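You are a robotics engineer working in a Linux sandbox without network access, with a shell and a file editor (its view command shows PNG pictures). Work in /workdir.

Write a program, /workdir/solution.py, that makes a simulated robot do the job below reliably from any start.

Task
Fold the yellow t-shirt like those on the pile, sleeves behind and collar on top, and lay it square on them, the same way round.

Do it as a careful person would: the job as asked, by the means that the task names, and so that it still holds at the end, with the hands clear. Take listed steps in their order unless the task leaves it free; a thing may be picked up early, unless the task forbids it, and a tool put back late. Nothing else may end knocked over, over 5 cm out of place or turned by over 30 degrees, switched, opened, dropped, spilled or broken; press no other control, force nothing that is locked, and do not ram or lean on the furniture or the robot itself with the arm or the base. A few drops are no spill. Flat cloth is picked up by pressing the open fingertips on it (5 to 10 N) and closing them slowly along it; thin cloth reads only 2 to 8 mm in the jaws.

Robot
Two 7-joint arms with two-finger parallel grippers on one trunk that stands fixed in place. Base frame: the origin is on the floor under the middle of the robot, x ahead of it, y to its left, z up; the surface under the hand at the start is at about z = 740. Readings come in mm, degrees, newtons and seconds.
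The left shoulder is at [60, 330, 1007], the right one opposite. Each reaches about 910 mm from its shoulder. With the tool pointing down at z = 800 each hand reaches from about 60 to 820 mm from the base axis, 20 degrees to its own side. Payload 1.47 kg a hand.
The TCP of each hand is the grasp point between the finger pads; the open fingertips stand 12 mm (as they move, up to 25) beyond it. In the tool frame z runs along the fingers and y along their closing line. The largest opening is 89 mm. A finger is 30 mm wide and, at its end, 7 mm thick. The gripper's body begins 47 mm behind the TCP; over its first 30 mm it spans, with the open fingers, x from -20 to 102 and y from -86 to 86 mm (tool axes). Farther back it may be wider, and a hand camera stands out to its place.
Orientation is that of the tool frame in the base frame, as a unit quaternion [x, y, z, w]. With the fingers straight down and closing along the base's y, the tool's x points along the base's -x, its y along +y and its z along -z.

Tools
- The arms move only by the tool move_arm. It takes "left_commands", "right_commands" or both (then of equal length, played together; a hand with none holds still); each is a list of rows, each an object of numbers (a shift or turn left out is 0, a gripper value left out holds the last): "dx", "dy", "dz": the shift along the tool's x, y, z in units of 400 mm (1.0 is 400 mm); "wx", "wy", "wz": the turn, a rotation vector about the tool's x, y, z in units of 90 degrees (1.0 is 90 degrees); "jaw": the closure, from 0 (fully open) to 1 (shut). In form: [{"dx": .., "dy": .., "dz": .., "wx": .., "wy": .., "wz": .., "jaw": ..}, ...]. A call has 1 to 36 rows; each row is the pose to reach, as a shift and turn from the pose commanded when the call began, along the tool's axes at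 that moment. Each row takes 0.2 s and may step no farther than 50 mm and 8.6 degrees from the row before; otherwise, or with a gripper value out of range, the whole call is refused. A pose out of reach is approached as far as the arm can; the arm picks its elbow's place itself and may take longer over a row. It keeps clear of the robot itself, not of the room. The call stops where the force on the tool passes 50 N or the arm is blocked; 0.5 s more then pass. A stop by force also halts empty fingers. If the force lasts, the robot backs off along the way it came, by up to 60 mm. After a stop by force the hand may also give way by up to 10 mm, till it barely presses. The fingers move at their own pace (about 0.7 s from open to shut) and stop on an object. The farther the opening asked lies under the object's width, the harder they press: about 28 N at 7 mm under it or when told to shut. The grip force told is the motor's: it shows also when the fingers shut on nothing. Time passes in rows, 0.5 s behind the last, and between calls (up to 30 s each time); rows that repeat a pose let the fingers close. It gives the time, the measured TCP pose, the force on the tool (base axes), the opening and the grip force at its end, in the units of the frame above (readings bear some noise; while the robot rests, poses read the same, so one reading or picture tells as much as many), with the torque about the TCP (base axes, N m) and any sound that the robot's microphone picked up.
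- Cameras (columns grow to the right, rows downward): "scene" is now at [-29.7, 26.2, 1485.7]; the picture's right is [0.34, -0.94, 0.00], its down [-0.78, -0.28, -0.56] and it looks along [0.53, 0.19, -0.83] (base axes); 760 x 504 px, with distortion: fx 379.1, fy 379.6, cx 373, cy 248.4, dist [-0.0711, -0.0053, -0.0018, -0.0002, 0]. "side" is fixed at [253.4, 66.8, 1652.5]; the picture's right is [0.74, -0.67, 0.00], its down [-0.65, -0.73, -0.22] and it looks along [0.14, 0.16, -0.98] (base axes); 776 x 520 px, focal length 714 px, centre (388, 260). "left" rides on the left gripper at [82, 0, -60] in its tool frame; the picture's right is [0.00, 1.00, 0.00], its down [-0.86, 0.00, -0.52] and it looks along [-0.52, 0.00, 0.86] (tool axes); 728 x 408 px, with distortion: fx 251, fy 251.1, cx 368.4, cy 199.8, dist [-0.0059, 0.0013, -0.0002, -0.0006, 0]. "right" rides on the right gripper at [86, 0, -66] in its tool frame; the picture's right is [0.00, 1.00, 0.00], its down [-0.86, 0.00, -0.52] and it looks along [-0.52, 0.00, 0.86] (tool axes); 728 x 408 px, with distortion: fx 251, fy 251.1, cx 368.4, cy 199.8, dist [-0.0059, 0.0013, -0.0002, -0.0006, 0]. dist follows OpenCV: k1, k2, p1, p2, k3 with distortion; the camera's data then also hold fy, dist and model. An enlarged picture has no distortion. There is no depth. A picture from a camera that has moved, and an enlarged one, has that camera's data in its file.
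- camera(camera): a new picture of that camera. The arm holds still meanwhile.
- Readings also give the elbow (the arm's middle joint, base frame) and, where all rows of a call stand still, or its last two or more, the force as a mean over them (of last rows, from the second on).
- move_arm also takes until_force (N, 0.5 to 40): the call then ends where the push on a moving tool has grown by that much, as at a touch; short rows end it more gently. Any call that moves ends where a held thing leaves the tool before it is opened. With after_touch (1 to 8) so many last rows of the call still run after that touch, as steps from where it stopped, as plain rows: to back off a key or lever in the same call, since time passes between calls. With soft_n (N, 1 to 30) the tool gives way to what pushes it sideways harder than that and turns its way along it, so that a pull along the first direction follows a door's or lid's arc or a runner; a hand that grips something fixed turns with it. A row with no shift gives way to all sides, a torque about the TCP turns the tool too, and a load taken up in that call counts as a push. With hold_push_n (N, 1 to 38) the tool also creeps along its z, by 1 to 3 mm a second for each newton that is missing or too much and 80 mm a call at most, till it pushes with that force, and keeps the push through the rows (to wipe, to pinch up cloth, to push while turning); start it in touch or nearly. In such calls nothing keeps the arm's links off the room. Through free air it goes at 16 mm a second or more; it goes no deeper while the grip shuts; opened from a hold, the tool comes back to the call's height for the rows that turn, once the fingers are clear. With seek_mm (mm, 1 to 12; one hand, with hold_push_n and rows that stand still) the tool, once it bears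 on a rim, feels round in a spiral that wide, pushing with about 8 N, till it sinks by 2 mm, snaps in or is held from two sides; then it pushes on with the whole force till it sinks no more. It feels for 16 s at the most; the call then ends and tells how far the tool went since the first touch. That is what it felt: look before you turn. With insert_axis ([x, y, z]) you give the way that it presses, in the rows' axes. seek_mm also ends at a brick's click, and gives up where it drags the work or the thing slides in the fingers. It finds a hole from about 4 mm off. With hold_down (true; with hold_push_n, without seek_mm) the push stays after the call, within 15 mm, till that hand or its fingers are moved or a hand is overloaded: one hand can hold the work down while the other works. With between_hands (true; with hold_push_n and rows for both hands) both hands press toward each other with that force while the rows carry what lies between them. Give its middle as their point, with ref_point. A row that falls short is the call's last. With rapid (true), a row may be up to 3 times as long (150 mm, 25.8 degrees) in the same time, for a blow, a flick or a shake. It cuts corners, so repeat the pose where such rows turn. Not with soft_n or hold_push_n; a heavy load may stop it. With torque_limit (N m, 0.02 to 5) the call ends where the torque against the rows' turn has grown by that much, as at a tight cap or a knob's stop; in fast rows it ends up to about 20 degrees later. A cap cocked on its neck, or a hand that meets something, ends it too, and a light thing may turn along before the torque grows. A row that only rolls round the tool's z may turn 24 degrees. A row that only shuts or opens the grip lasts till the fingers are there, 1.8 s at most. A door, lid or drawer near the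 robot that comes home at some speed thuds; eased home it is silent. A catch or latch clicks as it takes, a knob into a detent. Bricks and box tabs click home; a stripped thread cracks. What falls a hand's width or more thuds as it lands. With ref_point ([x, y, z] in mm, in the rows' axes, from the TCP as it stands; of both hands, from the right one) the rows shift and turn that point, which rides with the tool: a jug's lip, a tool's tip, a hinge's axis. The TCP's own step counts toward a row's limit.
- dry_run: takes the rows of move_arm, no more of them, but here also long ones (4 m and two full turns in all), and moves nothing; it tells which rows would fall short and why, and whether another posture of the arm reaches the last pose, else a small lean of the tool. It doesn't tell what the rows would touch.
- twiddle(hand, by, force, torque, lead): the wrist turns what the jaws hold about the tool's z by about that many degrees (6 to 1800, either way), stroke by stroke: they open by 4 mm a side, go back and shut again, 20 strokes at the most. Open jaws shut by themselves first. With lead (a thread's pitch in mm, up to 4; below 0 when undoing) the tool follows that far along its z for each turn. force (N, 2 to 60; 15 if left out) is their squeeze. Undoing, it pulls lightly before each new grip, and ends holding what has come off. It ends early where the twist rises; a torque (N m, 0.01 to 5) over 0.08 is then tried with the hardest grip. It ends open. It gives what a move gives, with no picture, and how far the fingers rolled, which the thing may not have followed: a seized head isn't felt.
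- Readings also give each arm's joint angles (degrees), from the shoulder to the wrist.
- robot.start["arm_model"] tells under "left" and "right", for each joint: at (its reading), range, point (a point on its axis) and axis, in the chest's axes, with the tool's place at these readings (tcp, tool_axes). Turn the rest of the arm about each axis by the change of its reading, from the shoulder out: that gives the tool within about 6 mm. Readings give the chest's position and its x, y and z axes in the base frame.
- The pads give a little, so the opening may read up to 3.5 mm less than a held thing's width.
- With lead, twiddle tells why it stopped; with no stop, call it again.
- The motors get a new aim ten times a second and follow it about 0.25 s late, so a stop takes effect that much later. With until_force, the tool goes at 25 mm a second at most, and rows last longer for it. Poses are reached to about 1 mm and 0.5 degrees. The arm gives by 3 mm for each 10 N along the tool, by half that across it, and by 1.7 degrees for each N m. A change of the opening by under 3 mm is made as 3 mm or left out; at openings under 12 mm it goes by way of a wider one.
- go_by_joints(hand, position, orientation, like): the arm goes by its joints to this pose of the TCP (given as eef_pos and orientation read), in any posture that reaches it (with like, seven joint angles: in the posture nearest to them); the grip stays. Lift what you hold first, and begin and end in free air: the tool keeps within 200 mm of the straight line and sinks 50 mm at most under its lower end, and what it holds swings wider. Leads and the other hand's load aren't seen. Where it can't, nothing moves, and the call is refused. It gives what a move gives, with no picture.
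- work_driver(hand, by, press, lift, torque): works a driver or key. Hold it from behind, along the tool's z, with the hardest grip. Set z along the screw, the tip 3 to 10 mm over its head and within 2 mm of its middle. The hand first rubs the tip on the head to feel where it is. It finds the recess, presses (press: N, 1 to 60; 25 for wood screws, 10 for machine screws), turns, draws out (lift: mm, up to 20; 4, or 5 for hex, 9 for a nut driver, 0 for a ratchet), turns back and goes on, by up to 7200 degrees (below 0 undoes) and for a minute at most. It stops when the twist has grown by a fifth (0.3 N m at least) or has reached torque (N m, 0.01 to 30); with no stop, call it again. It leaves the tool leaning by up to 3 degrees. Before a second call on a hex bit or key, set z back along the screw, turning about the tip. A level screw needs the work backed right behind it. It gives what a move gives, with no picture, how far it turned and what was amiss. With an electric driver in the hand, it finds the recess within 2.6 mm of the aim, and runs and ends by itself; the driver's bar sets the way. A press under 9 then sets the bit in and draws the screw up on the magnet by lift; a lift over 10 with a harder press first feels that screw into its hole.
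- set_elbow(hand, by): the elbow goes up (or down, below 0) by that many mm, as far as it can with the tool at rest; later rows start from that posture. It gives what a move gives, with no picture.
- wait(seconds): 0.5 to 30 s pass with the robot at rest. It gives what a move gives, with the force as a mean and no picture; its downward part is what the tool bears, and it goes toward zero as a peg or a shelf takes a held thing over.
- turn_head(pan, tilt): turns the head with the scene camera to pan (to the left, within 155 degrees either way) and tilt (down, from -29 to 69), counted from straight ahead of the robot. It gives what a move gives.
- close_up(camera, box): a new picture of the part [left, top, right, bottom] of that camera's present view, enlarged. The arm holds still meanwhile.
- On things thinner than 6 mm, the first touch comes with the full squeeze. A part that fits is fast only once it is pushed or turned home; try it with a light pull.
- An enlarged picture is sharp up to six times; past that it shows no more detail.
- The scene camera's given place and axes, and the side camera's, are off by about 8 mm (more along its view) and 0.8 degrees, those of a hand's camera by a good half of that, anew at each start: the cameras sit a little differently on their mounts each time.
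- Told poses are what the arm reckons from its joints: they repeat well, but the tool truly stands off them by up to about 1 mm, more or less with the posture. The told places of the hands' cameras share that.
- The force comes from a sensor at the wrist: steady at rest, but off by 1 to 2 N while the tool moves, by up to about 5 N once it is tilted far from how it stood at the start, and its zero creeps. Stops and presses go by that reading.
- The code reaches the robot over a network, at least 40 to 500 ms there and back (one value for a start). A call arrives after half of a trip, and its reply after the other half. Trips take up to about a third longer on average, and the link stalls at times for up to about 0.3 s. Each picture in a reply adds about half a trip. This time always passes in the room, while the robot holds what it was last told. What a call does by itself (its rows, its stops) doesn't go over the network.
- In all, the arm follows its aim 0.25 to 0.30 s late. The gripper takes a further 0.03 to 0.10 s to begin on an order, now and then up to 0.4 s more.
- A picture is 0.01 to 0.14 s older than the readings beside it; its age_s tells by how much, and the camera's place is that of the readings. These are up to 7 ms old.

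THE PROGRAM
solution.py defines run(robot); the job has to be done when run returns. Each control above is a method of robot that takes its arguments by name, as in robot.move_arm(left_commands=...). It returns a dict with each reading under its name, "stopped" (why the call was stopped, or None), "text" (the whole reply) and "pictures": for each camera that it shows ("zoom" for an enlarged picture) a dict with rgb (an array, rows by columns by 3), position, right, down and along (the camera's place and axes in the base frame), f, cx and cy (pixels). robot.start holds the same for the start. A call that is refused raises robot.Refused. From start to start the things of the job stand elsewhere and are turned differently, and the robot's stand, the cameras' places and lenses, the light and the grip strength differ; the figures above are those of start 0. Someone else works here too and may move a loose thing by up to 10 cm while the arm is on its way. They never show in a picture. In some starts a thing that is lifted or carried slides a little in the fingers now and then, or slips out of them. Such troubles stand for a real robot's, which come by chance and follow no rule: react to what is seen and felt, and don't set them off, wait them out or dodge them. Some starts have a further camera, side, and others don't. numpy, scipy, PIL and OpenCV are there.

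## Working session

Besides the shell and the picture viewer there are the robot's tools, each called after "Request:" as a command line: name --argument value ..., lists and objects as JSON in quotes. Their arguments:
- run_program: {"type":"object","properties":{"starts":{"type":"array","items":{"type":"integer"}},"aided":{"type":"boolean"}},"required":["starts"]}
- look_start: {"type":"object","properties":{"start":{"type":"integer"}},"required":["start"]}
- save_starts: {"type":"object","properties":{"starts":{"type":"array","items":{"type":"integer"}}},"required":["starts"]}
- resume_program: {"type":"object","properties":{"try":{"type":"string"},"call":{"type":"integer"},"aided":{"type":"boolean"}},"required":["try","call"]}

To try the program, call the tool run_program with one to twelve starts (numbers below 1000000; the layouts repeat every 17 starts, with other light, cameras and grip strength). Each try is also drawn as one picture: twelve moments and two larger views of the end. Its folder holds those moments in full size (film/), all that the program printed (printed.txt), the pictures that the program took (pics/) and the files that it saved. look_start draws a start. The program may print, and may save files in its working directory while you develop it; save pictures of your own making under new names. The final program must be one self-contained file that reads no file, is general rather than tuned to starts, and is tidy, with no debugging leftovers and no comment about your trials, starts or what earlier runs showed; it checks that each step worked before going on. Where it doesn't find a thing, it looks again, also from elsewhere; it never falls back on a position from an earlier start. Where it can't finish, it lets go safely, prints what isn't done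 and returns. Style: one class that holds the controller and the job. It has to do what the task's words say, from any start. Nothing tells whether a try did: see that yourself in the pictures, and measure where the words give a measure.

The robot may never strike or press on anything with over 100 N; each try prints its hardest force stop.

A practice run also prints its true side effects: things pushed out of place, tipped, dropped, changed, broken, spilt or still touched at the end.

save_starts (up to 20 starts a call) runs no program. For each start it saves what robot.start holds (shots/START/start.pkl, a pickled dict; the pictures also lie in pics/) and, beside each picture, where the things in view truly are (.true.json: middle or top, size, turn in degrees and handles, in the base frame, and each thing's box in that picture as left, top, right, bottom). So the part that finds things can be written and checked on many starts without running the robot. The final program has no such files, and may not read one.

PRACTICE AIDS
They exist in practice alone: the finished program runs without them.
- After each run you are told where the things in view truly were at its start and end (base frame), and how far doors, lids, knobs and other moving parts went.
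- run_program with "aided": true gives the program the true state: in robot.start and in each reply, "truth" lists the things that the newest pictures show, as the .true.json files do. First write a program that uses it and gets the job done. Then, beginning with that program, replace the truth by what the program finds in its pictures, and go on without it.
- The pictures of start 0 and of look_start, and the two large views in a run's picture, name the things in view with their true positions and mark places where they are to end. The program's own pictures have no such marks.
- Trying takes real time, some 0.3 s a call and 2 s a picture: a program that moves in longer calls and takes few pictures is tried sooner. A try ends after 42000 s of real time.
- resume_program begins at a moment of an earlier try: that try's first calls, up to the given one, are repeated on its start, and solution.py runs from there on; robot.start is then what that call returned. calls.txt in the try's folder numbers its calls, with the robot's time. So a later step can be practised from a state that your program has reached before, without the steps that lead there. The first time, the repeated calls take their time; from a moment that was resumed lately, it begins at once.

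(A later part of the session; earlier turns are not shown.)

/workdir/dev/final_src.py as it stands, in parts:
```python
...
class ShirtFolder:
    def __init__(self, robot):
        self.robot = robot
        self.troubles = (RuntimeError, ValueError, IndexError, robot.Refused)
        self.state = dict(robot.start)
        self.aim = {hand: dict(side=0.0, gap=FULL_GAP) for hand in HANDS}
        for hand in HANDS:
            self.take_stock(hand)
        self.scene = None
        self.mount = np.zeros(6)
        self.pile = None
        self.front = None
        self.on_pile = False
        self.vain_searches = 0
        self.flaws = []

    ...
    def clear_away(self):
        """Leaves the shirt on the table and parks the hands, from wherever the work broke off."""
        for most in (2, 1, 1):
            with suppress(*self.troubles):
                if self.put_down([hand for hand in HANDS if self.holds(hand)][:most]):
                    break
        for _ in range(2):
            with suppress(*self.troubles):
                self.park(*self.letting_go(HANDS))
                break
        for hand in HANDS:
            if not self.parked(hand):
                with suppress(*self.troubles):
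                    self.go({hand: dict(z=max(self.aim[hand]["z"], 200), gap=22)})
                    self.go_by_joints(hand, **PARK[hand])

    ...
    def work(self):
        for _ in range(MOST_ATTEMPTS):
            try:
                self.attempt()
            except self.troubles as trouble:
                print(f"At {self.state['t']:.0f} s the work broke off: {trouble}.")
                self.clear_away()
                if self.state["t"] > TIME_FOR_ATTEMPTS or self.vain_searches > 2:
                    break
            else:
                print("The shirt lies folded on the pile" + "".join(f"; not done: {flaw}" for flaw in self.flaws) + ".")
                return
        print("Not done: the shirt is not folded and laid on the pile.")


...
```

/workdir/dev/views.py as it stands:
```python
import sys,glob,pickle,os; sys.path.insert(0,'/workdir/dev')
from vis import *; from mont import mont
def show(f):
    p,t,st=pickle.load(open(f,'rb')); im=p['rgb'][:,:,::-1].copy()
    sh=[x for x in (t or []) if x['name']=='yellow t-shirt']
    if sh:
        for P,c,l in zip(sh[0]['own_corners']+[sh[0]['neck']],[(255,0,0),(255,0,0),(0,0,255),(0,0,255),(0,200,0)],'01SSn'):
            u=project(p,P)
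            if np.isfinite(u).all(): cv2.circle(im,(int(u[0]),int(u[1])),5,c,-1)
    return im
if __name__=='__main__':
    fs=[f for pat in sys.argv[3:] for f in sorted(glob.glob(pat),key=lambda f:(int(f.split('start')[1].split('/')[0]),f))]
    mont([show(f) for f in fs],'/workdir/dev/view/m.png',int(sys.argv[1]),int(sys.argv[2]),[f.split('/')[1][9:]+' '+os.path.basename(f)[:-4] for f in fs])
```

Request:
run_program --starts '[136,137,139,140,142,143,144,146,147,150,151,152]'

```text
start 136: the program crashed; ended at 201 s after 90 calls; force stops 0; side effects: tee is still touched; picture: runs/023_start136/film.png
truly, at the start (base frame, mm): yellow t-shirt middle [432.0, 152.0, 770.0], its own corners (two of the hem, then the upper outer ends) [[400.0, 146.0, 751.0], [424.0, 136.0, 741.0], [473.0, 57.0, 741.0], [430.0, 255.0, 742.0]], the middle of its top edge [481.0, 160.0, 742.0], 22% lying open; folded yellow t-shirt middle [392.0, 465.0, 771.0], turned -89.0 degrees; folded yellow t-shirt middle [402.0, 469.0, 750.0], turned -91.0 degrees
truly, at the end (base frame, mm): yellow t-shirt middle [340.0, 26.0, 926.0], its own corners (two of the hem, then the upper outer ends) [[333.0, 77.0, 831.0], [325.0, -14.0, 809.0], [335.0, 41.0, 922.0], [342.0, 84.0, 926.0]], the middle of its top edge [351.0, 7.0, 809.0], 9% lying open
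Traceback (most recent call last):
  File "solution.py", line 1122, in run
    Logged(robot).work()
    ~~~~~~~~~~~~~~~~~~^^
  File "solution.py", line 1052, in work
    self.attempt()
    ~~~~~~~~~~~~^^
  File "solution.py", line 1116, in attempt
    try: super().attempt()
         ~~~~~~~~~~~~~~~^^
  File "solution.py", line 1046, in attempt
    self.stack(pose)
    ~~~~~~~~~~^^^^^^
  File "solution.py", line 974, in stack
    self.want(self.holds(*HANDS, least=3.5), "the layers came apart at the fold")
    ~~~~~~~~~^^^^^^^^^^^^^^^^^^^^^^^^^^^^^^^^^^^^^^^^^^^^^^^^^^^^^^^^^^^^^^^^^^^^
  File "solution.py", line 1113, in want
    if 'length' in v: log('   length',round(v['length']),np.percentile(v['across'],[.2,99.8]).round(),'aside',round(v['aside']))
                                                                       ~^^^^^^^^^^
KeyError: "local variable ''across'' is not defined"

start 137: the program crashed; ended at 138 s after 68 calls; force stops 0; side effects: tee is still touched; picture: runs/023_start137/film.png
truly, at the start (base frame, mm): yellow t-shirt middle [574.0, -36.0, 770.0], its own corners (two of the hem, then the upper outer ends) [[542.0, -43.0, 751.0], [566.0, -52.0, 741.0], [617.0, -130.0, 741.0], [569.0, 67.0, 742.0]], the middle of its top edge [623.0, -27.0, 742.0], 22% lying open; folded yellow t-shirt middle [542.0, 215.0, 771.0], turned -89.0 degrees; folded yellow t-shirt middle [552.0, 219.0, 750.0], turned -91.0 degrees
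truly, at the end (base frame, mm): yellow t-shirt middle [369.0, -186.0, 924.0], its own corners (two of the hem, then the upper outer ends) [[330.0, -103.0, 811.0], [373.0, -252.0, 825.0], [362.0, -219.0, 919.0], [383.0, -200.0, 871.0]], the middle of its top edge [389.0, -184.0, 806.0], 10% lying open
Traceback (most recent call last):
  File "solution.py", line 1122, in run
    Logged(robot).work()
    ~~~~~~~~~~~~~~~~~~^^
  File "solution.py", line 1052, in work
    self.attempt()
    ~~~~~~~~~~~~^^
  File "solution.py", line 1116, in attempt
    try: super().attempt()
         ~~~~~~~~~~~~~~~^^
  File "solution.py", line 1046, in attempt
    self.stack(pose)
    ~~~~~~~~~~^^^^^^
  File "solution.py", line 974, in stack
    self.want(self.holds(*HANDS, least=3.5), "the layers came apart at the fold")
    ~~~~~~~~~^^^^^^^^^^^^^^^^^^^^^^^^^^^^^^^^^^^^^^^^^^^^^^^^^^^^^^^^^^^^^^^^^^^^
  File "solution.py", line 1113, in want
    if 'length' in v: log('   length',round(v['length']),np.percentile(v['across'],[.2,99.8]).round(),'aside',round(v['aside']))
                                                                       ~^^^^^^^^^^
KeyError: "local variable ''across'' is not defined"

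start 139: the program crashed; ended at 143 s after 68 calls; force stops 0; side effects: tee is still touched; picture: runs/023_start139/film.png
truly, at the start (base frame, mm): yellow t-shirt middle [523.0, -96.0, 770.0], its own corners (two of the hem, then the upper outer ends) [[493.0, -111.0, 751.0], [519.0, -114.0, 741.0], [587.0, -178.0, 741.0], [493.0, 2.0, 742.0]], the middle of its top edge [567.0, -76.0, 742.0], 22% lying open; folded yellow t-shirt middle [442.0, 215.0, 771.0], turned -89.0 degrees; folded yellow t-shirt middle [452.0, 220.0, 750.0], turned -91.0 degrees
truly, at the end (base frame, mm): yellow t-shirt middle [343.0, -159.0, 930.0], its own corners (two of the hem, then the upper outer ends) [[308.0, -112.0, 829.0], [351.0, -221.0, 838.0], [326.0, -167.0, 937.0], [356.0, -163.0, 935.0]], the middle of its top edge [352.0, -158.0, 804.0], 9% lying open; folded yellow t-shirt middle [442.0, 215.0, 771.0], turned -89.0 degrees; folded yellow t-shirt middle [452.0, 220.0, 750.0], turned -91.0 degrees
Traceback (most recent call last):
  File "solution.py", line 1122, in run
    Logged(robot).work()
    ~~~~~~~~~~~~~~~~~~^^
  File "solution.py", line 1052, in work
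    self.attempt()
    ~~~~~~~~~~~~^^
  File "solution.py", line 1116, in attempt
    try: super().attempt()
         ~~~~~~~~~~~~~~~^^
  File "solution.py", line 1046, in attempt
    self.stack(pose)
    ~~~~~~~~~~^^^^^^
  File "solution.py", line 974, in stack
    self.want(self.holds(*HANDS, least=3.5), "the layers came apart at the fold")
    ~~~~~~~~~^^^^^^^^^^^^^^^^^^^^^^^^^^^^^^^^^^^^^^^^^^^^^^^^^^^^^^^^^^^^^^^^^^^^
  File "solution.py", line 1113, in want
    if 'length' in v: log('   length',round(v['length']),np.percentile(v['across'],[.2,99.8]).round(),'aside',round(v['aside']))
                                                                       ~^^^^^^^^^^
KeyError: "local variable ''across'' is not defined"

start 140: the program crashed; ended at 119 s after 60 calls; force stops 0; side effects: tee is still touched; picture: runs/023_start140/film.png
truly, at the start (base frame, mm): yellow t-shirt middle [602.0, -45.0, 770.0], its own corners (two of the hem, then the upper outer ends) [[569.0, -47.0, 751.0], [591.0, -60.0, 741.0], [628.0, -146.0, 741.0], [615.0, 57.0, 742.0]], the middle of its top edge [651.0, -45.0, 742.0], 22% lying open; folded yellow t-shirt middle [492.0, 266.0, 771.0], turned -89.0 degrees; folded yellow t-shirt middle [502.0, 270.0, 750.0], turned -91.0 degrees
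truly, at the end (base frame, mm): yellow t-shirt middle [363.0, -115.0, 927.0], its own corners (two of the hem, then the upper outer ends) [[355.0, -59.0, 825.0], [350.0, -156.0, 830.0], [358.0, -82.0, 898.0], [376.0, -148.0, 879.0]], the middle of its top edge [387.0, -134.0, 805.0], 9% lying open; folded yellow t-shirt middle [492.0, 266.0, 771.0], turned -89.0 degrees; folded yellow t-shirt middle [502.0, 270.0, 750.0], turned -91.0 degrees
Traceback (most recent call last):
  File "solution.py", line 1122, in run
    Logged(robot).work()
    ~~~~~~~~~~~~~~~~~~^^
  File "solution.py", line 1052, in work
    self.attempt()
    ~~~~~~~~~~~~^^
  File "solution.py", line 1116, in attempt
    try: super().attempt()
         ~~~~~~~~~~~~~~~^^
  File "solution.py", line 1046, in attempt
    self.stack(pose)
    ~~~~~~~~~~^^^^^^
  File "solution.py", line 974, in stack
    self.want(self.holds(*HANDS, least=3.5), "the layers came apart at the fold")
    ~~~~~~~~~^^^^^^^^^^^^^^^^^^^^^^^^^^^^^^^^^^^^^^^^^^^^^^^^^^^^^^^^^^^^^^^^^^^^
  File "solution.py", line 1113, in want
    if 'length' in v: log('   length',round(v['length']),np.percentile(v['across'],[.2,99.8]).round(),'aside',round(v['aside']))
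                                                                       ~^^^^^^^^^^
KeyError: "local variable ''across'' is not defined"

start 142: the program crashed; ended at 143 s after 69 calls; force stops 0; side effects: tee is still touched; picture: runs/023_start142/film.png
truly, at the start (base frame, mm): yellow t-shirt middle [614.0, -16.0, 770.0], its own corners (two of the hem, then the upper outer ends) [[586.0, -34.0, 751.0], [612.0, -34.0, 741.0], [689.0, -87.0, 741.0], [570.0, 78.0, 742.0]], the middle of its top edge [655.0, 11.0, 742.0], 22% lying open; folded yellow t-shirt middle [492.0, 266.0, 771.0], turned -89.0 degrees; folded yellow t-shirt middle [502.0, 270.0, 750.0], turned -91.0 degrees
truly, at the end (base frame, mm): yellow t-shirt middle [350.0, -69.0, 931.0], its own corners (two of the hem, then the upper outer ends) [[343.0, -21.0, 824.0], [329.0, -141.0, 833.0], [360.0, -50.0, 893.0], [360.0, -3.0, 998.0]], the middle of its top edge [365.0, -76.0, 806.0], 9% lying open; folded yellow t-shirt middle [492.0, 266.0, 771.0], turned -89.0 degrees; folded yellow t-shirt middle [502.0, 270.0, 750.0], turned -91.0 degrees
Traceback (most recent call last):
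  File "solution.py", line 1122, in run
    Logged(robot).work()
    ~~~~~~~~~~~~~~~~~~^^
  File "solution.py", line 1052, in work
    self.attempt()
    ~~~~~~~~~~~~^^
  File "solution.py", line 1116, in attempt
    try: super().attempt()
         ~~~~~~~~~~~~~~~^^
  File "solution.py", line 1046, in attempt
    self.stack(pose)
    ~~~~~~~~~~^^^^^^
  File "solution.py", line 974, in stack
    self.want(self.holds(*HANDS, least=3.5), "the layers came apart at the fold")
    ~~~~~~~~~^^^^^^^^^^^^^^^^^^^^^^^^^^^^^^^^^^^^^^^^^^^^^^^^^^^^^^^^^^^^^^^^^^^^
  File "solution.py", line 1113, in want
    if 'length' in v: log('   length',round(v['length']),np.percentile(v['across'],[.2,99.8]).round(),'aside',round(v['aside']))
                                                                       ~^^^^^^^^^^
KeyError: "local variable ''across'' is not defined"

start 143: the program crashed; ended at 170 s after 80 calls; force stops 0; side effects: tee is still touched; picture: runs/023_start143/film.png
truly, at the start (base frame, mm): yellow t-shirt middle [386.0, -69.0, 770.0], its own corners (two of the hem, then the upper outer ends) [[361.0, -91.0, 751.0], [387.0, -87.0, 741.0], [470.0, -129.0, 741.0], [329.0, 17.0, 742.0]], the middle of its top edge [423.0, -37.0, 742.0], 22% lying open; folded yellow t-shirt middle [392.0, 215.0, 771.0], turned -89.0 degrees; folded yellow t-shirt middle [402.0, 220.0, 750.0], turned -91.0 degrees
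truly, at the end (base frame, mm): yellow t-shirt middle [337.0, -126.0, 931.0], its own corners (two of the hem, then the upper outer ends) [[311.0, -96.0, 842.0], [319.0, -145.0, 842.0], [327.0, -93.0, 901.0], [322.0, -85.0, 873.0]], the middle of its top edge [345.0, -156.0, 810.0], 9% lying open; folded yellow t-shirt middle [392.0, 215.0, 771.0], turned -89.0 degrees; folded yellow t-shirt middle [402.0, 220.0, 750.0], turned -91.0 degrees
Traceback (most recent call last):
  File "solution.py", line 1122, in run
    Logged(robot).work()
    ~~~~~~~~~~~~~~~~~~^^
  File "solution.py", line 1052, in work
    self.attempt()
    ~~~~~~~~~~~~^^
  File "solution.py", line 1116, in attempt
    try: super().attempt()
         ~~~~~~~~~~~~~~~^^
  File "solution.py", line 1046, in attempt
    self.stack(pose)
    ~~~~~~~~~~^^^^^^
  File "solution.py", line 974, in stack
    self.want(self.holds(*HANDS, least=3.5), "the layers came apart at the fold")
    ~~~~~~~~~^^^^^^^^^^^^^^^^^^^^^^^^^^^^^^^^^^^^^^^^^^^^^^^^^^^^^^^^^^^^^^^^^^^^
  File "solution.py", line 1113, in want
    if 'length' in v: log('   length',round(v['length']),np.percentile(v['across'],[.2,99.8]).round(),'aside',round(v['aside']))
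                                                                       ~^^^^^^^^^^
KeyError: "local variable ''across'' is not defined"

start 144: the program crashed; ended at 158 s after 68 calls; force stops 0; side effects: tee is still touched; picture: runs/023_start144/film.png
truly, at the start (base frame, mm): yellow t-shirt middle [533.0, 65.0, 770.0], its own corners (two of the hem, then the upper outer ends) [[502.0, 56.0, 751.0], [526.0, 48.0, 741.0], [582.0, -27.0, 741.0], [522.0, 167.0, 742.0]], the middle of its top edge [581.0, 77.0, 742.0], 22% lying open; folded yellow t-shirt middle [442.0, 365.0, 771.0], turned -89.0 degrees; folded yellow t-shirt middle [452.0, 370.0, 750.0], turned -91.0 degrees
truly, at the end (base frame, mm): yellow t-shirt middle [345.0, -4.0, 943.0], its own corners (two of the hem, then the upper outer ends) [[319.0, 23.0, 874.0], [318.0, -75.0, 865.0], [332.0, 1.0, 947.0], [358.0, -38.0, 891.0]], the middle of its top edge [370.0, -17.0, 802.0], 10% lying open; folded yellow t-shirt middle [442.0, 365.0, 771.0], turned -89.0 degrees; folded yellow t-shirt middle [452.0, 370.0, 750.0], turned -91.0 degrees
Traceback (most recent call last):
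  File "solution.py", line 1122, in run
    Logged(robot).work()
    ~~~~~~~~~~~~~~~~~~^^
  File "solution.py", line 1052, in work
    self.attempt()
    ~~~~~~~~~~~~^^
  File "solution.py", line 1116, in attempt
    try: super().attempt()
         ~~~~~~~~~~~~~~~^^
  File "solution.py", line 1046, in attempt
    self.stack(pose)
    ~~~~~~~~~~^^^^^^
  File "solution.py", line 974, in stack
    self.want(self.holds(*HANDS, least=3.5), "the layers came apart at the fold")
    ~~~~~~~~~^^^^^^^^^^^^^^^^^^^^^^^^^^^^^^^^^^^^^^^^^^^^^^^^^^^^^^^^^^^^^^^^^^^^
  File "solution.py", line 1113, in want
    if 'length' in v: log('   length',round(v['length']),np.percentile(v['across'],[.2,99.8]).round(),'aside',round(v['aside']))
                                                                       ~^^^^^^^^^^
KeyError: "local variable ''across'' is not defined"

start 146: the program crashed; ended at 129 s after 66 calls; force stops 0; side effects: tee is still touched; picture: runs/023_start146/film.png
truly, at the start (base frame, mm): yellow t-shirt middle [599.0, -4.0, 770.0], its own corners (two of the hem, then the upper outer ends) [[571.0, -22.0, 751.0], [597.0, -22.0, 741.0], [673.0, -76.0, 741.0], [556.0, 90.0, 742.0]], the middle of its top edge [640.0, 22.0, 742.0], 22% lying open; folded yellow t-shirt middle [592.0, 266.0, 771.0], turned -89.0 degrees; folded yellow t-shirt middle [602.0, 270.0, 750.0], turned -91.0 degrees
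truly, at the end (base frame, mm): yellow t-shirt middle [425.0, -117.0, 924.0], its own corners (two of the hem, then the upper outer ends) [[408.0, -88.0, 814.0], [422.0, -144.0, 811.0], [416.0, -67.0, 895.0], [442.0, -139.0, 885.0]], the middle of its top edge [441.0, -130.0, 811.0], 9% lying open; folded yellow t-shirt middle [592.0, 266.0, 771.0], turned -89.0 degrees
Traceback (most recent call last):
  File "solution.py", line 1122, in run
    Logged(robot).work()
    ~~~~~~~~~~~~~~~~~~^^
  File "solution.py", line 1052, in work
    self.attempt()
    ~~~~~~~~~~~~^^
  File "solution.py", line 1116, in attempt
    try: super().attempt()
         ~~~~~~~~~~~~~~~^^
  File "solution.py", line 1046, in attempt
    self.stack(pose)
    ~~~~~~~~~~^^^^^^
  File "solution.py", line 974, in stack
    self.want(self.holds(*HANDS, least=3.5), "the layers came apart at the fold")
    ~~~~~~~~~^^^^^^^^^^^^^^^^^^^^^^^^^^^^^^^^^^^^^^^^^^^^^^^^^^^^^^^^^^^^^^^^^^^^
  File "solution.py", line 1113, in want
    if 'length' in v: log('   length',round(v['length']),np.percentile(v['across'],[.2,99.8]).round(),'aside',round(v['aside']))
                                                                       ~^^^^^^^^^^
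KeyError: "local variable ''across'' is not defined"

start 147: the program crashed; ended at 136 s after 65 calls; force stops 0; side effects: tee is still touched; picture: runs/023_start147/film.png
truly, at the start (base frame, mm): yellow t-shirt middle [589.0, -5.0, 770.0], its own corners (two of the hem, then the upper outer ends) [[556.0, -9.0, 751.0], [579.0, -20.0, 741.0], [623.0, -103.0, 741.0], [593.0, 98.0, 742.0]], the middle of its top edge [638.0, 0.0, 742.0], 22% lying open; folded yellow t-shirt middle [592.0, 266.0, 771.0], turned -89.0 degrees; folded yellow t-shirt middle [602.0, 270.0, 750.0], turned -91.0 degrees
truly, at the end (base frame, mm): yellow t-shirt middle [438.0, -145.0, 932.0], its own corners (two of the hem, then the upper outer ends) [[410.0, -91.0, 835.0], [425.0, -200.0, 828.0], [426.0, -174.0, 924.0], [452.0, -166.0, 889.0]], the middle of its top edge [452.0, -155.0, 814.0], 9% lying open
Traceback (most recent call last):
  File "solution.py", line 1122, in run
    Logged(robot).work()
    ~~~~~~~~~~~~~~~~~~^^
  File "solution.py", line 1052, in work
    self.attempt()
    ~~~~~~~~~~~~^^
  File "solution.py", line 1116, in attempt
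    try: super().attempt()
         ~~~~~~~~~~~~~~~^^
  File "solution.py", line 1046, in attempt
    self.stack(pose)
    ~~~~~~~~~~^^^^^^
  File "solution.py", line 974, in stack
    self.want(self.holds(*HANDS, least=3.5), "the layers came apart at the fold")
    ~~~~~~~~~^^^^^^^^^^^^^^^^^^^^^^^^^^^^^^^^^^^^^^^^^^^^^^^^^^^^^^^^^^^^^^^^^^^^
  File "solution.py", line 1113, in want
    if 'length' in v: log('   length',round(v['length']),np.percentile(v['across'],[.2,99.8]).round(),'aside',round(v['aside']))
                                                                       ~^^^^^^^^^^
KeyError: "local variable ''across'' is not defined"

start 150: the program crashed; ended at 130 s after 68 calls; force stops 0; side effects: tee is still touched; picture: runs/023_start150/film.png
truly, at the start (base frame, mm): yellow t-shirt middle [392.0, -28.0, 770.0], its own corners (two of the hem, then the upper outer ends) [[360.0, -38.0, 751.0], [384.0, -45.0, 741.0], [441.0, -119.0, 741.0], [379.0, 74.0, 742.0]], the middle of its top edge [439.0, -16.0, 742.0], 22% lying open; folded yellow t-shirt middle [392.0, 265.0, 771.0], turned -89.0 degrees; folded yellow t-shirt middle [402.0, 269.0, 750.0], turned -91.0 degrees
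truly, at the end (base frame, mm): yellow t-shirt middle [355.0, -87.0, 931.0], its own corners (two of the hem, then the upper outer ends) [[346.0, -65.0, 839.0], [340.0, -140.0, 826.0], [357.0, -55.0, 932.0], [371.0, -114.0, 900.0]], the middle of its top edge [374.0, -87.0, 809.0], 9% lying open; folded yellow t-shirt middle [392.0, 265.0, 771.0], turned -89.0 degrees; folded yellow t-shirt middle [402.0, 269.0, 750.0], turned -91.0 degrees
Traceback (most recent call last):
  File "solution.py", line 1122, in run
    Logged(robot).work()
    ~~~~~~~~~~~~~~~~~~^^
  File "solution.py", line 1052, in work
    self.attempt()
    ~~~~~~~~~~~~^^
  File "solution.py", line 1116, in attempt
    try: super().attempt()
         ~~~~~~~~~~~~~~~^^
  File "solution.py", line 1046, in attempt
    self.stack(pose)
    ~~~~~~~~~~^^^^^^
  File "solution.py", line 974, in stack
    self.want(self.holds(*HANDS, least=3.5), "the layers came apart at the fold")
    ~~~~~~~~~^^^^^^^^^^^^^^^^^^^^^^^^^^^^^^^^^^^^^^^^^^^^^^^^^^^^^^^^^^^^^^^^^^^^
  File "solution.py", line 1113, in want
    if 'length' in v: log('   length',round(v['length']),np.percentile(v['across'],[.2,99.8]).round(),'aside',round(v['aside']))
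                                                                       ~^^^^^^^^^^
KeyError: "local variable ''across'' is not defined"

start 151: the program crashed; ended at 116 s after 63 calls; force stops 0; side effects: tee is still touched; picture: runs/023_start151/film.png
truly, at the start (base frame, mm): yellow t-shirt middle [499.0, -83.0, 770.0], its own corners (two of the hem, then the upper outer ends) [[470.0, -99.0, 751.0], [496.0, -101.0, 741.0], [567.0, -161.0, 741.0], [464.0, 14.0, 742.0]], the middle of its top edge [542.0, -60.0, 742.0], 22% lying open; folded yellow t-shirt middle [392.0, 215.0, 771.0], turned -89.0 degrees; folded yellow t-shirt middle [402.0, 220.0, 750.0], turned -91.0 degrees
truly, at the end (base frame, mm): yellow t-shirt middle [345.0, -138.0, 938.0], its own corners (two of the hem, then the upper outer ends) [[330.0, -117.0, 833.0], [332.0, -178.0, 839.0], [339.0, -114.0, 917.0], [368.0, -159.0, 910.0]], the middle of its top edge [359.0, -132.0, 817.0], 9% lying open; folded yellow t-shirt middle [392.0, 218.0, 771.0], turned -88.0 degrees; folded yellow t-shirt middle [402.0, 222.0, 750.0], turned -91.0 degrees
Traceback (most recent call last):
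  File "solution.py", line 1122, in run
    Logged(robot).work()
    ~~~~~~~~~~~~~~~~~~^^
  File "solution.py", line 1052, in work
    self.attempt()
    ~~~~~~~~~~~~^^
  File "solution.py", line 1116, in attempt
    try: super().attempt()
         ~~~~~~~~~~~~~~~^^
  File "solution.py", line 1046, in attempt
    self.stack(pose)
    ~~~~~~~~~~^^^^^^
  File "solution.py", line 974, in stack
    self.want(self.holds(*HANDS, least=3.5), "the layers came apart at the fold")
    ~~~~~~~~~^^^^^^^^^^^^^^^^^^^^^^^^^^^^^^^^^^^^^^^^^^^^^^^^^^^^^^^^^^^^^^^^^^^^
  File "solution.py", line 1113, in want
    if 'length' in v: log('   length',round(v['length']),np.percentile(v['across'],[.2,99.8]).round(),'aside',round(v['aside']))
                                                                       ~^^^^^^^^^^
KeyError: "local variable ''across'' is not defined"

start 152: the program crashed; ended at 138 s after 67 calls; force stops 0; side effects: tee is still touched; picture: runs/023_start152/film.png
truly, at the start (base frame, mm): yellow t-shirt middle [582.0, -29.0, 770.0], its own corners (two of the hem, then the upper outer ends) [[549.0, -31.0, 751.0], [572.0, -44.0, 741.0], [610.0, -129.0, 741.0], [592.0, 73.0, 742.0]], the middle of its top edge [631.0, -27.0, 742.0], 22% lying open; folded yellow t-shirt middle [592.0, 266.0, 771.0], turned -89.0 degrees; folded yellow t-shirt middle [602.0, 270.0, 750.0], turned -91.0 degrees
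truly, at the end (base frame, mm): yellow t-shirt middle [412.0, -80.0, 926.0], its own corners (two of the hem, then the upper outer ends) [[395.0, -39.0, 823.0], [411.0, -140.0, 811.0], [400.0, -59.0, 914.0], [420.0, -62.0, 865.0]], the middle of its top edge [430.0, -79.0, 815.0], 9% lying open; folded yellow t-shirt middle [592.0, 266.0, 771.0], turned -89.0 degrees; folded yellow t-shirt middle [602.0, 270.0, 750.0], turned -91.0 degrees
Traceback (most recent call last):
  File "solution.py", line 1122, in run
    Logged(robot).work()
    ~~~~~~~~~~~~~~~~~~^^
  File "solution.py", line 1052, in work
    self.attempt()
    ~~~~~~~~~~~~^^
  File "solution.py", line 1116, in attempt
    try: super().attempt()
         ~~~~~~~~~~~~~~~^^
  File "solution.py", line 1046, in attempt
    self.stack(pose)
    ~~~~~~~~~~^^^^^^
  File "solution.py", line 974, in stack
    self.want(self.holds(*HANDS, least=3.5), "the layers came apart at the fold")
    ~~~~~~~~~^^^^^^^^^^^^^^^^^^^^^^^^^^^^^^^^^^^^^^^^^^^^^^^^^^^^^^^^^^^^^^^^^^^^
  File "solution.py", line 1113, in want
    if 'length' in v: log('   length',round(v['length']),np.percentile(v['across'],[.2,99.8]).round(),'aside',round(v['aside']))
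                                                                       ~^^^^^^^^^^
KeyError: "local variable ''across'' is not defined"
```

```bash
cd /workdir; for r in runs/023_*; do echo "$(basename $r) L$(( ${r##*start} % 17 )) $(grep -hE '^   (length|flat|neckline|TROUBLE [a-z])|leant|STOP' $r/log.txt | grep -v 'changed by as much' | sed 's/   //; s/{.left.: //; s/, .right.:/ /; s/}//' | tr '\n' ';' | cut -c1-300)"; done; python3 dev/views.py 6 300 'runs/023_*/v*half.pkl' $(for r in runs/023_*; do ls $r/v*sides.pkl | tail -1; done)
```

```text
023_start136 L0 neckline None;flat [313.  17. 177.] 0.93 183  213;flat [313.  21. 178.] 1.0 193  224;length 209 [-90.  83.] aside -4;
023_start137 L1 neckline None;flat [ 344. -192.  197.] 0.99 233  173;flat [ 331. -192.  193.] 0.89 236  222;length 213 [-100.   98.] aside 18;
023_start139 L3 neckline None;flat [ 307. -169.  188.] 0.81 191  159;flat [ 316. -170.  192.] 0.97 204  208;length 217 [-96.  89.] aside 15;
023_start140 L4 neckline None;flat [ 316. -122.  182.] 0.99 229  230;length 217 [-106.   80.] aside -10;
023_start142 L6 neckline None;flat [306. -69. 176.] 0.85 176  230;flat [309. -63. 176.] 0.84 188  240;length 214 [-100.   97.] aside -2;
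023_start143 L7 neckline [-12  -2];neckline None;flat [ 304. -136.  186.] 1.0 184  240;flat [ 308. -132.  187.] 0.95 189  243;length 221 [-91.  77.] aside 9;
023_start144 L8 neckline None;flat [321.   8. 179.] 0.82 223  199;flat [306.   4. 174.] 0.93 238  216;length 231 [-92.  96.] aside -18;
023_start146 L10 neckline None;flat [ 376. -122.  193.] 0.99 236  234;length 207 [-104.   90.] aside -15;
023_start147 L11 neckline None;flat [ 416. -148.  198.] 0.93 233  185;flat [ 404. -151.  193.] 0.91 235  233;length 215 [-97. 100.] aside -10;
023_start150 L14 neckline None;flat [313. -96. 179.] 1.0 197  219;flat [311. -85. 177.] 0.99 219  233;length 216 [-95.  93.] aside 0;
023_start151 L15 neckline None;flat [ 301. -147.  186.] 0.99 230  226;length 216 [-103.   85.] aside 10;
023_start152 L16 neckline None;flat [ 377. -113.  192.] 0.97 187  234;flat [380. -79. 187.] 0.97 196  243;length 210 [-96. 105.] aside 4;
```

View /workdir/dev/view/m.png

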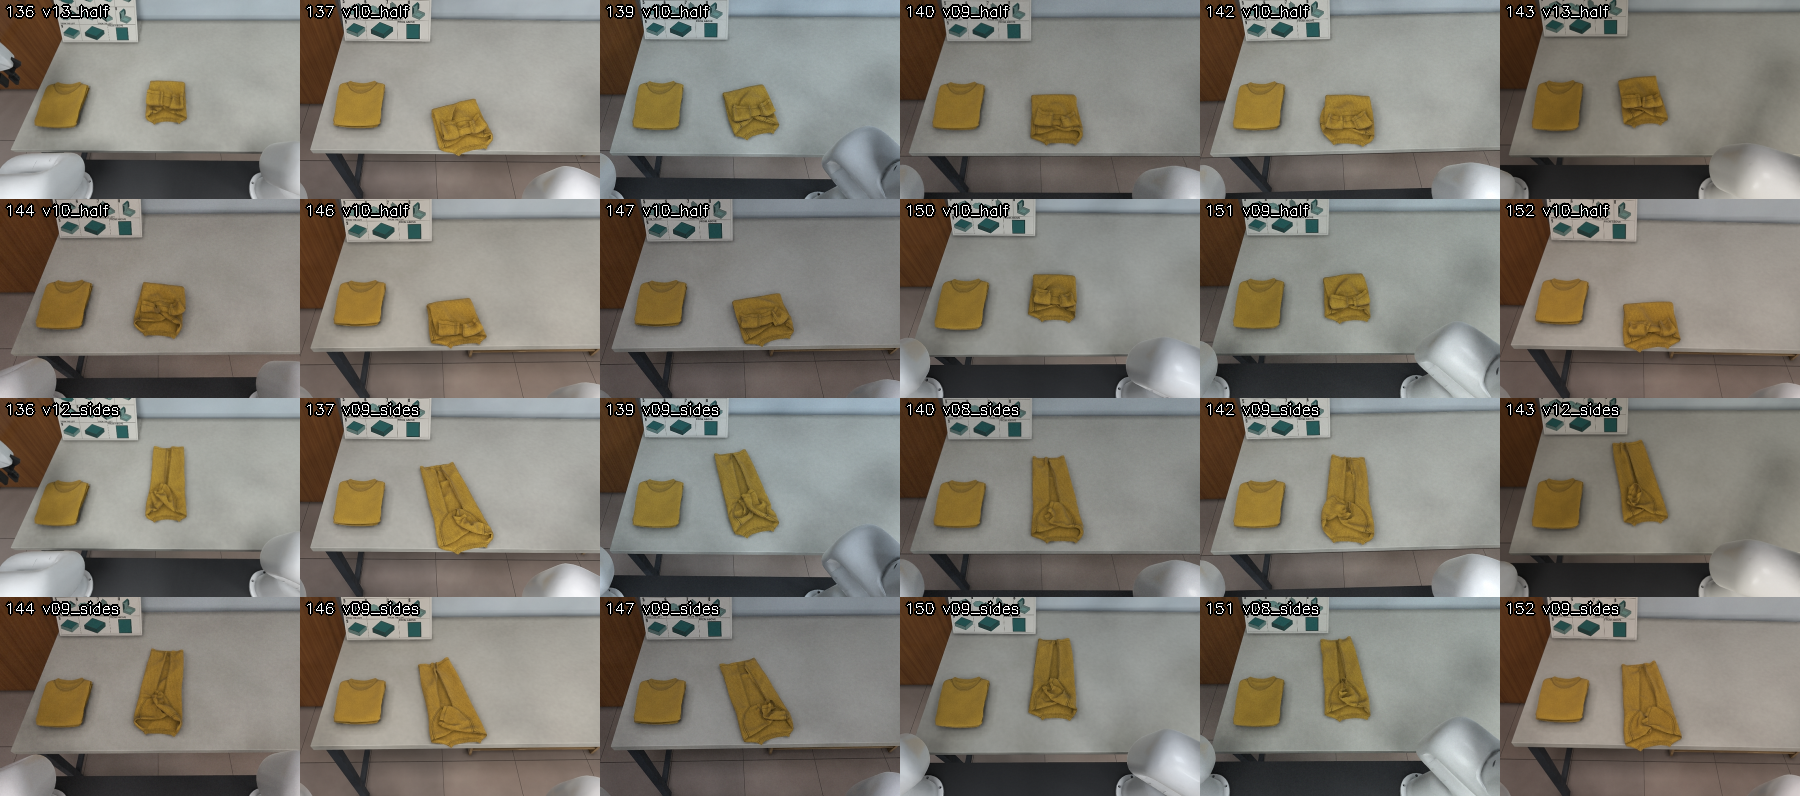

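```bash
cd /workdir; python3 - <<'EOF'
s=open('dev/final_src.py').read()
s=s.replace('        self.troubles = (RuntimeError, ValueError, IndexError, robot.Refused)\n','')
s=s.replace('suppress(*self.troubles)','suppress(Exception)').replace('except self.troubles as trouble','except Exception as trouble')
assert 'troubles' not in s
open('dev/final_src.py','w').write(s)
a=open('dev/addon.py').read().replace("if 'length' in v:","if 'across' in v:"); open('dev/addon.py','w').write(a)
EOF
cp dev/final_src.py solution.py; cp dev/final_src.py dev/final_024.py; python3 -m pyflakes solution.py 2>&1 | head; python3 dev/ghost2.py 0 7 10 | grep -v "^    \[" | cut -c1-200; python3 dev/ghost3.py 10 | grep -v put_down; tail -62 solution.py
```

```text
python3.13: No module named pyflakes
===== 0
At 142 s the work broke off: the collar is not in its place on top.
The shirt lies folded on the pile.
t 280.2
===== 7
At 141 s the work broke off: the collar is not in its place on top.
The shirt lies folded on the pile.
t 278.4
===== 10
At 143 s the work broke off: the collar is not in its place on top.
The shirt lies folded on the pile.
t 282.2
===== 10
At 20 s the work broke off: the shirt slipped out of the fingers.
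At 48 s the work broke off: the shirt slipped out of the fingers.
At 91 s the work broke off: the shirt slipped out of the fingers.
At 134 s the work broke off: the shirt slipped out of the fingers.
At 286 s the work broke off: the collar is not in its place on top.
The shirt lies folded on the pile.
t 424.6
    def take_off_pile(self):
        """Brings a badly laid shirt back onto the table."""
        for down in (170, 90):
            if self.loose_cloth(least=15000):
                self.on_pile = False
                return
            self.draw_out("left", place(self.pile, (0, down)), 0, STACK_HEIGHT - 6)
            self.park(*self.letting_go(["left"]))

    # ---- the job ----

    def get_ready(self):
        """Checks the camera, and finds the pile and the table's edge."""
        self.go_by_joints("right", xy=(480, -480), z=135)
        self.go_by_joints("left", xy=(600, 200), z=165)
        self.mount = np.zeros(6)
        self.face(*HEAD_POSES[0])
        self.calibrate()
        self.park()
        for pan, tilt in HEAD_POSES:
            self.pile = self.find_pile(self.face(pan, tilt), 0.4)
            if self.pile is not None:
                self.pile = self.find_pile(self.pile_picture(), 0.55)
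            if self.pile is not None:
                break
        self.require(self.pile is not None, "the pile is not to be seen")
        self.require(abs(wrap(self.pile[2])) < 60, "the pile is turned farther than the hands can follow")
        self.front = self.find_front_edge(self.face(*HEAD_POSES[0]))

    def attempt(self):
        self.flaws = []
        if self.front is None:
            self.get_ready()
        if self.on_pile:
            self.take_off_pile()
        cloth = self.look()
        self.on_pile = False
        cloth, pose = self.spread_out(cloth)
        collar = pose
        for side in HANDS:
            cloth, collar = self.fold_side(cloth, collar, side)
        self.fold_in_half(cloth, pose)
        self.stack(pose)
        self.check_stack()

    def work(self):
        for _ in range(MOST_ATTEMPTS):
            try:
                self.attempt()
            except Exception as trouble:
                print(f"At {self.state['t']:.0f} s the work broke off: {trouble}.")
                self.clear_away()
                if self.state["t"] > TIME_FOR_ATTEMPTS or self.vain_searches > 2:
                    break
            else:
                print("The shirt lies folded on the pile" + "".join(f"; not done: {flaw}" for flaw in self.flaws) + ".")
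                return
        print("Not done: the shirt is not folded and laid on the pile.")


def run(robot):
    ShirtFolder(robot).work()
```

Request:
run_program --starts '[153,154,155,157,158,160,161,162,163,165,166,169]'

```text
start 153: the program ran to its end; ended at 183 s after 77 calls; force stops 0; side effects: none; picture: runs/024_start153/film.png
truly, at the start (base frame, mm): yellow t-shirt middle [432.0, 152.0, 770.0], its own corners (two of the hem, then the upper outer ends) [[400.0, 146.0, 751.0], [424.0, 136.0, 741.0], [473.0, 57.0, 741.0], [430.0, 255.0, 742.0]], the middle of its top edge [481.0, 160.0, 742.0], 22% lying open; folded yellow t-shirt middle [392.0, 465.0, 771.0], turned -89.0 degrees; folded yellow t-shirt middle [402.0, 469.0, 750.0], turned -91.0 degrees
truly, at the end (base frame, mm): yellow t-shirt middle [378.0, 465.0, 796.0], its own corners (two of the hem, then the upper outer ends) [[461.0, 553.0, 785.0], [466.0, 421.0, 795.0], [338.0, 430.0, 790.0], [396.0, 503.0, 791.0]], the middle of its top edge [501.0, 449.0, 783.0], 30% lying open; folded yellow t-shirt middle [392.0, 465.0, 771.0], turned -89.0 degrees; folded yellow t-shirt middle [402.0, 469.0, 750.0], turned -91.0 degrees
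The shirt lies folded on the pile.

start 154: the program ran to its end; ended at 158 s after 72 calls; force stops 0; side effects: none; picture: runs/024_start154/film.png
truly, at the start (base frame, mm): yellow t-shirt middle [574.0, -35.0, 770.0], its own corners (two of the hem, then the upper outer ends) [[542.0, -43.0, 751.0], [566.0, -52.0, 741.0], [617.0, -130.0, 741.0], [569.0, 67.0, 742.0]], the middle of its top edge [623.0, -26.0, 742.0], 22% lying open; folded yellow t-shirt middle [542.0, 216.0, 771.0], turned -89.0 degrees; folded yellow t-shirt middle [552.0, 220.0, 750.0], turned -91.0 degrees
truly, at the end (base frame, mm): yellow t-shirt middle [533.0, 210.0, 796.0], its own corners (two of the hem, then the upper outer ends) [[637.0, 263.0, 790.0], [612.0, 179.0, 805.0], [575.0, 167.0, 807.0], [569.0, 193.0, 805.0]], the middle of its top edge [641.0, 206.0, 784.0], 28% lying open; folded yellow t-shirt middle [542.0, 216.0, 771.0], turned -89.0 degrees; folded yellow t-shirt middle [552.0, 220.0, 750.0], turned -91.0 degrees
The shirt lies folded on the pile.

start 155: the program ran to its end; ended at 157 s after 78 calls; force stops 0; side effects: none; picture: runs/024_start155/film.png
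truly, at the start (base frame, mm): yellow t-shirt middle [517.0, -100.0, 770.0], its own corners (two of the hem, then the upper outer ends) [[485.0, -109.0, 751.0], [509.0, -117.0, 741.0], [564.0, -193.0, 741.0], [506.0, 2.0, 742.0]], the middle of its top edge [564.0, -89.0, 742.0], 22% lying open; folded yellow t-shirt middle [442.0, 215.0, 771.0], turned -89.0 degrees; folded yellow t-shirt middle [452.0, 220.0, 750.0], turned -91.0 degrees
truly, at the end (base frame, mm): yellow t-shirt middle [433.0, 218.0, 796.0], its own corners (two of the hem, then the upper outer ends) [[545.0, 276.0, 791.0], [532.0, 173.0, 787.0], [484.0, 145.0, 811.0], [471.0, 203.0, 805.0]], the middle of its top edge [544.0, 231.0, 787.0], 26% lying open; folded yellow t-shirt middle [442.0, 215.0, 771.0], turned -89.0 degrees; folded yellow t-shirt middle [452.0, 220.0, 750.0], turned -91.0 degrees
The shirt lies folded on the pile.

start 157: the program ran to its end; ended at 149 s after 69 calls; force stops 0; side effects: none; picture: runs/024_start157/film.png
truly, at the start (base frame, mm): yellow t-shirt middle [602.0, -45.0, 770.0], its own corners (two of the hem, then the upper outer ends) [[569.0, -47.0, 751.0], [591.0, -60.0, 741.0], [628.0, -146.0, 741.0], [615.0, 57.0, 742.0]], the middle of its top edge [651.0, -45.0, 742.0], 22% lying open; folded yellow t-shirt middle [492.0, 266.0, 771.0], turned -89.0 degrees; folded yellow t-shirt middle [502.0, 270.0, 750.0], turned -91.0 degrees
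truly, at the end (base frame, mm): yellow t-shirt middle [481.0, 267.0, 796.0], its own corners (two of the hem, then the upper outer ends) [[575.0, 321.0, 786.0], [577.0, 215.0, 795.0], [484.0, 296.0, 799.0], [531.0, 242.0, 808.0]], the middle of its top edge [594.0, 262.0, 783.0], 28% lying open; folded yellow t-shirt middle [492.0, 266.0, 771.0], turned -89.0 degrees; folded yellow t-shirt middle [502.0, 270.0, 750.0], turned -91.0 degrees
The shirt lies folded on the pile.

start 158: the program ran to its end; ended at 143 s after 70 calls; force stops 0; side effects: none; picture: runs/024_start158/film.png
truly, at the start (base frame, mm): yellow t-shirt middle [469.0, -100.0, 770.0], its own corners (two of the hem, then the upper outer ends) [[436.0, -100.0, 751.0], [457.0, -114.0, 741.0], [491.0, -202.0, 741.0], [486.0, 1.0, 742.0]], the middle of its top edge [518.0, -102.0, 742.0], 22% lying open; folded yellow t-shirt middle [442.0, 215.0, 771.0], turned -89.0 degrees; folded yellow t-shirt middle [452.0, 220.0, 750.0], turned -91.0 degrees
truly, at the end (base frame, mm): yellow t-shirt middle [431.0, 221.0, 796.0], its own corners (two of the hem, then the upper outer ends) [[525.0, 268.0, 788.0], [524.0, 186.0, 789.0], [461.0, 274.0, 794.0], [484.0, 190.0, 808.0]], the middle of its top edge [547.0, 210.0, 783.0], 26% lying open; folded yellow t-shirt middle [442.0, 215.0, 771.0], turned -89.0 degrees; folded yellow t-shirt middle [452.0, 220.0, 750.0], turned -91.0 degrees
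The shirt lies folded on the pile.

start 160: the program ran to its end; ended at 166 s after 88 calls; force stops 0; side effects: none; picture: runs/024_start160/film.png
truly, at the start (base frame, mm): yellow t-shirt middle [386.0, -69.0, 770.0], its own corners (two of the hem, then the upper outer ends) [[361.0, -91.0, 751.0], [387.0, -87.0, 741.0], [470.0, -129.0, 741.0], [329.0, 17.0, 742.0]], the middle of its top edge [423.0, -37.0, 742.0], 22% lying open; folded yellow t-shirt middle [392.0, 215.0, 771.0], turned -89.0 degrees; folded yellow t-shirt middle [402.0, 220.0, 750.0], turned -91.0 degrees
truly, at the end (base frame, mm): yellow t-shirt middle [380.0, 225.0, 795.0], its own corners (two of the hem, then the upper outer ends) [[473.0, 248.0, 786.0], [465.0, 167.0, 786.0], [412.0, 265.0, 795.0], [422.0, 296.0, 790.0]], the middle of its top edge [496.0, 237.0, 783.0], 29% lying open; folded yellow t-shirt middle [392.0, 215.0, 771.0], turned -89.0 degrees; folded yellow t-shirt middle [402.0, 220.0, 750.0], turned -91.0 degrees
The shirt lies folded on the pile.

start 161: the program ran to its end; ended at 169 s after 78 calls; force stops 0; side effects: none; picture: runs/024_start161/film.png
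truly, at the start (base frame, mm): yellow t-shirt middle [533.0, 65.0, 770.0], its own corners (two of the hem, then the upper outer ends) [[502.0, 56.0, 751.0], [526.0, 48.0, 741.0], [582.0, -27.0, 741.0], [522.0, 167.0, 742.0]], the middle of its top edge [581.0, 77.0, 742.0], 22% lying open; folded yellow t-shirt middle [442.0, 365.0, 771.0], turned -89.0 degrees; folded yellow t-shirt middle [452.0, 370.0, 750.0], turned -91.0 degrees
truly, at the end (base frame, mm): yellow t-shirt middle [431.0, 362.0, 795.0], its own corners (two of the hem, then the upper outer ends) [[539.0, 438.0, 789.0], [519.0, 285.0, 795.0], [409.0, 325.0, 786.0], [479.0, 345.0, 788.0]], the middle of its top edge [544.0, 360.0, 783.0], 31% lying open; folded yellow t-shirt middle [442.0, 365.0, 771.0], turned -89.0 degrees; folded yellow t-shirt middle [452.0, 370.0, 750.0], turned -91.0 degrees
The shirt lies folded on the pile.

start 162: the program ran to its end; ended at 165 s after 76 calls; force stops 0; side effects: none; picture: runs/024_start162/film.png
truly, at the start (base frame, mm): yellow t-shirt middle [515.0, -92.0, 770.0], its own corners (two of the hem, then the upper outer ends) [[486.0, -109.0, 751.0], [512.0, -110.0, 741.0], [584.0, -169.0, 741.0], [478.0, 4.0, 742.0]], the middle of its top edge [558.0, -69.0, 742.0], 22% lying open; folded yellow t-shirt middle [442.0, 215.0, 771.0], turned -89.0 degrees; folded yellow t-shirt middle [452.0, 220.0, 750.0], turned -91.0 degrees
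truly, at the end (base frame, mm): yellow t-shirt middle [427.0, 218.0, 797.0], its own corners (two of the hem, then the upper outer ends) [[499.0, 260.0, 788.0], [498.0, 156.0, 785.0], [434.0, 232.0, 791.0], [476.0, 194.0, 798.0]], the middle of its top edge [551.0, 209.0, 785.0], 30% lying open; folded yellow t-shirt middle [442.0, 215.0, 771.0], turned -89.0 degrees; folded yellow t-shirt middle [452.0, 220.0, 750.0], turned -91.0 degrees
The shirt lies folded on the pile.

start 163: the program ran to its end; ended at 147 s after 76 calls; force stops 0; side effects: none; picture: runs/024_start163/film.png
truly, at the start (base frame, mm): yellow t-shirt middle [599.0, -4.0, 770.0], its own corners (two of the hem, then the upper outer ends) [[571.0, -22.0, 751.0], [597.0, -22.0, 741.0], [673.0, -76.0, 741.0], [556.0, 90.0, 742.0]], the middle of its top edge [640.0, 22.0, 742.0], 22% lying open; folded yellow t-shirt middle [592.0, 266.0, 771.0], turned -89.0 degrees; folded yellow t-shirt middle [602.0, 270.0, 750.0], turned -91.0 degrees
truly, at the end (base frame, mm): yellow t-shirt middle [576.0, 265.0, 795.0], its own corners (two of the hem, then the upper outer ends) [[695.0, 296.0, 794.0], [675.0, 242.0, 793.0], [601.0, 310.0, 792.0], [609.0, 243.0, 801.0]], the middle of its top edge [686.0, 272.0, 796.0], 27% lying open; folded yellow t-shirt middle [592.0, 266.0, 771.0], turned -89.0 degrees; folded yellow t-shirt middle [602.0, 270.0, 750.0], turned -91.0 degrees
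The shirt lies folded on the pile.

start 165: the program ran to its end; ended at 139 s after 71 calls; force stops 0; side effects: none; picture: runs/024_start165/film.png
truly, at the start (base frame, mm): yellow t-shirt middle [477.0, 24.0, 770.0], its own corners (two of the hem, then the upper outer ends) [[448.0, 7.0, 751.0], [474.0, 6.0, 741.0], [548.0, -51.0, 741.0], [438.0, 119.0, 742.0]], the middle of its top edge [519.0, 48.0, 742.0], 22% lying open; folded yellow t-shirt middle [492.0, 266.0, 771.0], turned -89.0 degrees; folded yellow t-shirt middle [502.0, 270.0, 750.0], turned -91.0 degrees
truly, at the end (base frame, mm): yellow t-shirt middle [481.0, 269.0, 795.0], its own corners (two of the hem, then the upper outer ends) [[582.0, 333.0, 791.0], [563.0, 234.0, 786.0], [519.0, 307.0, 792.0], [524.0, 234.0, 803.0]], the middle of its top edge [598.0, 265.0, 783.0], 29% lying open; folded yellow t-shirt middle [492.0, 266.0, 771.0], turned -89.0 degrees; folded yellow t-shirt middle [502.0, 270.0, 750.0], turned -91.0 degrees
The shirt lies folded on the pile.

start 166: the program ran to its end; ended at 173 s after 77 calls; force stops 0; side effects: none; picture: runs/024_start166/film.png
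truly, at the start (base frame, mm): yellow t-shirt middle [519.0, -68.0, 770.0], its own corners (two of the hem, then the upper outer ends) [[486.0, -77.0, 751.0], [511.0, -85.0, 741.0], [564.0, -161.0, 741.0], [510.0, 34.0, 742.0]], the middle of its top edge [566.0, -58.0, 742.0], 22% lying open; folded yellow t-shirt middle [392.0, 215.0, 771.0], turned -89.0 degrees; folded yellow t-shirt middle [402.0, 220.0, 750.0], turned -91.0 degrees
truly, at the end (base frame, mm): yellow t-shirt middle [374.0, 216.0, 797.0], its own corners (two of the hem, then the upper outer ends) [[435.0, 261.0, 791.0], [464.0, 143.0, 795.0], [349.0, 164.0, 795.0], [392.0, 248.0, 793.0]], the middle of its top edge [498.0, 203.0, 783.0], 32% lying open; folded yellow t-shirt middle [392.0, 215.0, 771.0], turned -89.0 degrees; folded yellow t-shirt middle [402.0, 220.0, 750.0], turned -91.0 degrees
The shirt lies folded on the pile.

start 169: the program ran to its end; ended at 139 s after 69 calls; force stops 0; side effects: none; picture: runs/024_start169/film.png
truly, at the start (base frame, mm): yellow t-shirt middle [582.0, -29.0, 770.0], its own corners (two of the hem, then the upper outer ends) [[549.0, -31.0, 751.0], [572.0, -44.0, 741.0], [610.0, -129.0, 741.0], [592.0, 73.0, 742.0]], the middle of its top edge [631.0, -27.0, 742.0], 22% lying open; folded yellow t-shirt middle [592.0, 266.0, 771.0], turned -89.0 degrees; folded yellow t-shirt middle [602.0, 270.0, 750.0], turned -91.0 degrees
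truly, at the end (base frame, mm): yellow t-shirt middle [578.0, 267.0, 795.0], its own corners (two of the hem, then the upper outer ends) [[659.0, 313.0, 797.0], [673.0, 194.0, 789.0], [619.0, 305.0, 788.0], [612.0, 246.0, 792.0]], the middle of its top edge [687.0, 256.0, 783.0], 28% lying open; folded yellow t-shirt middle [592.0, 266.0, 771.0], turned -89.0 degrees; folded yellow t-shirt middle [602.0, 270.0, 750.0], turned -91.0 degrees
The shirt lies folded on the pile.
```

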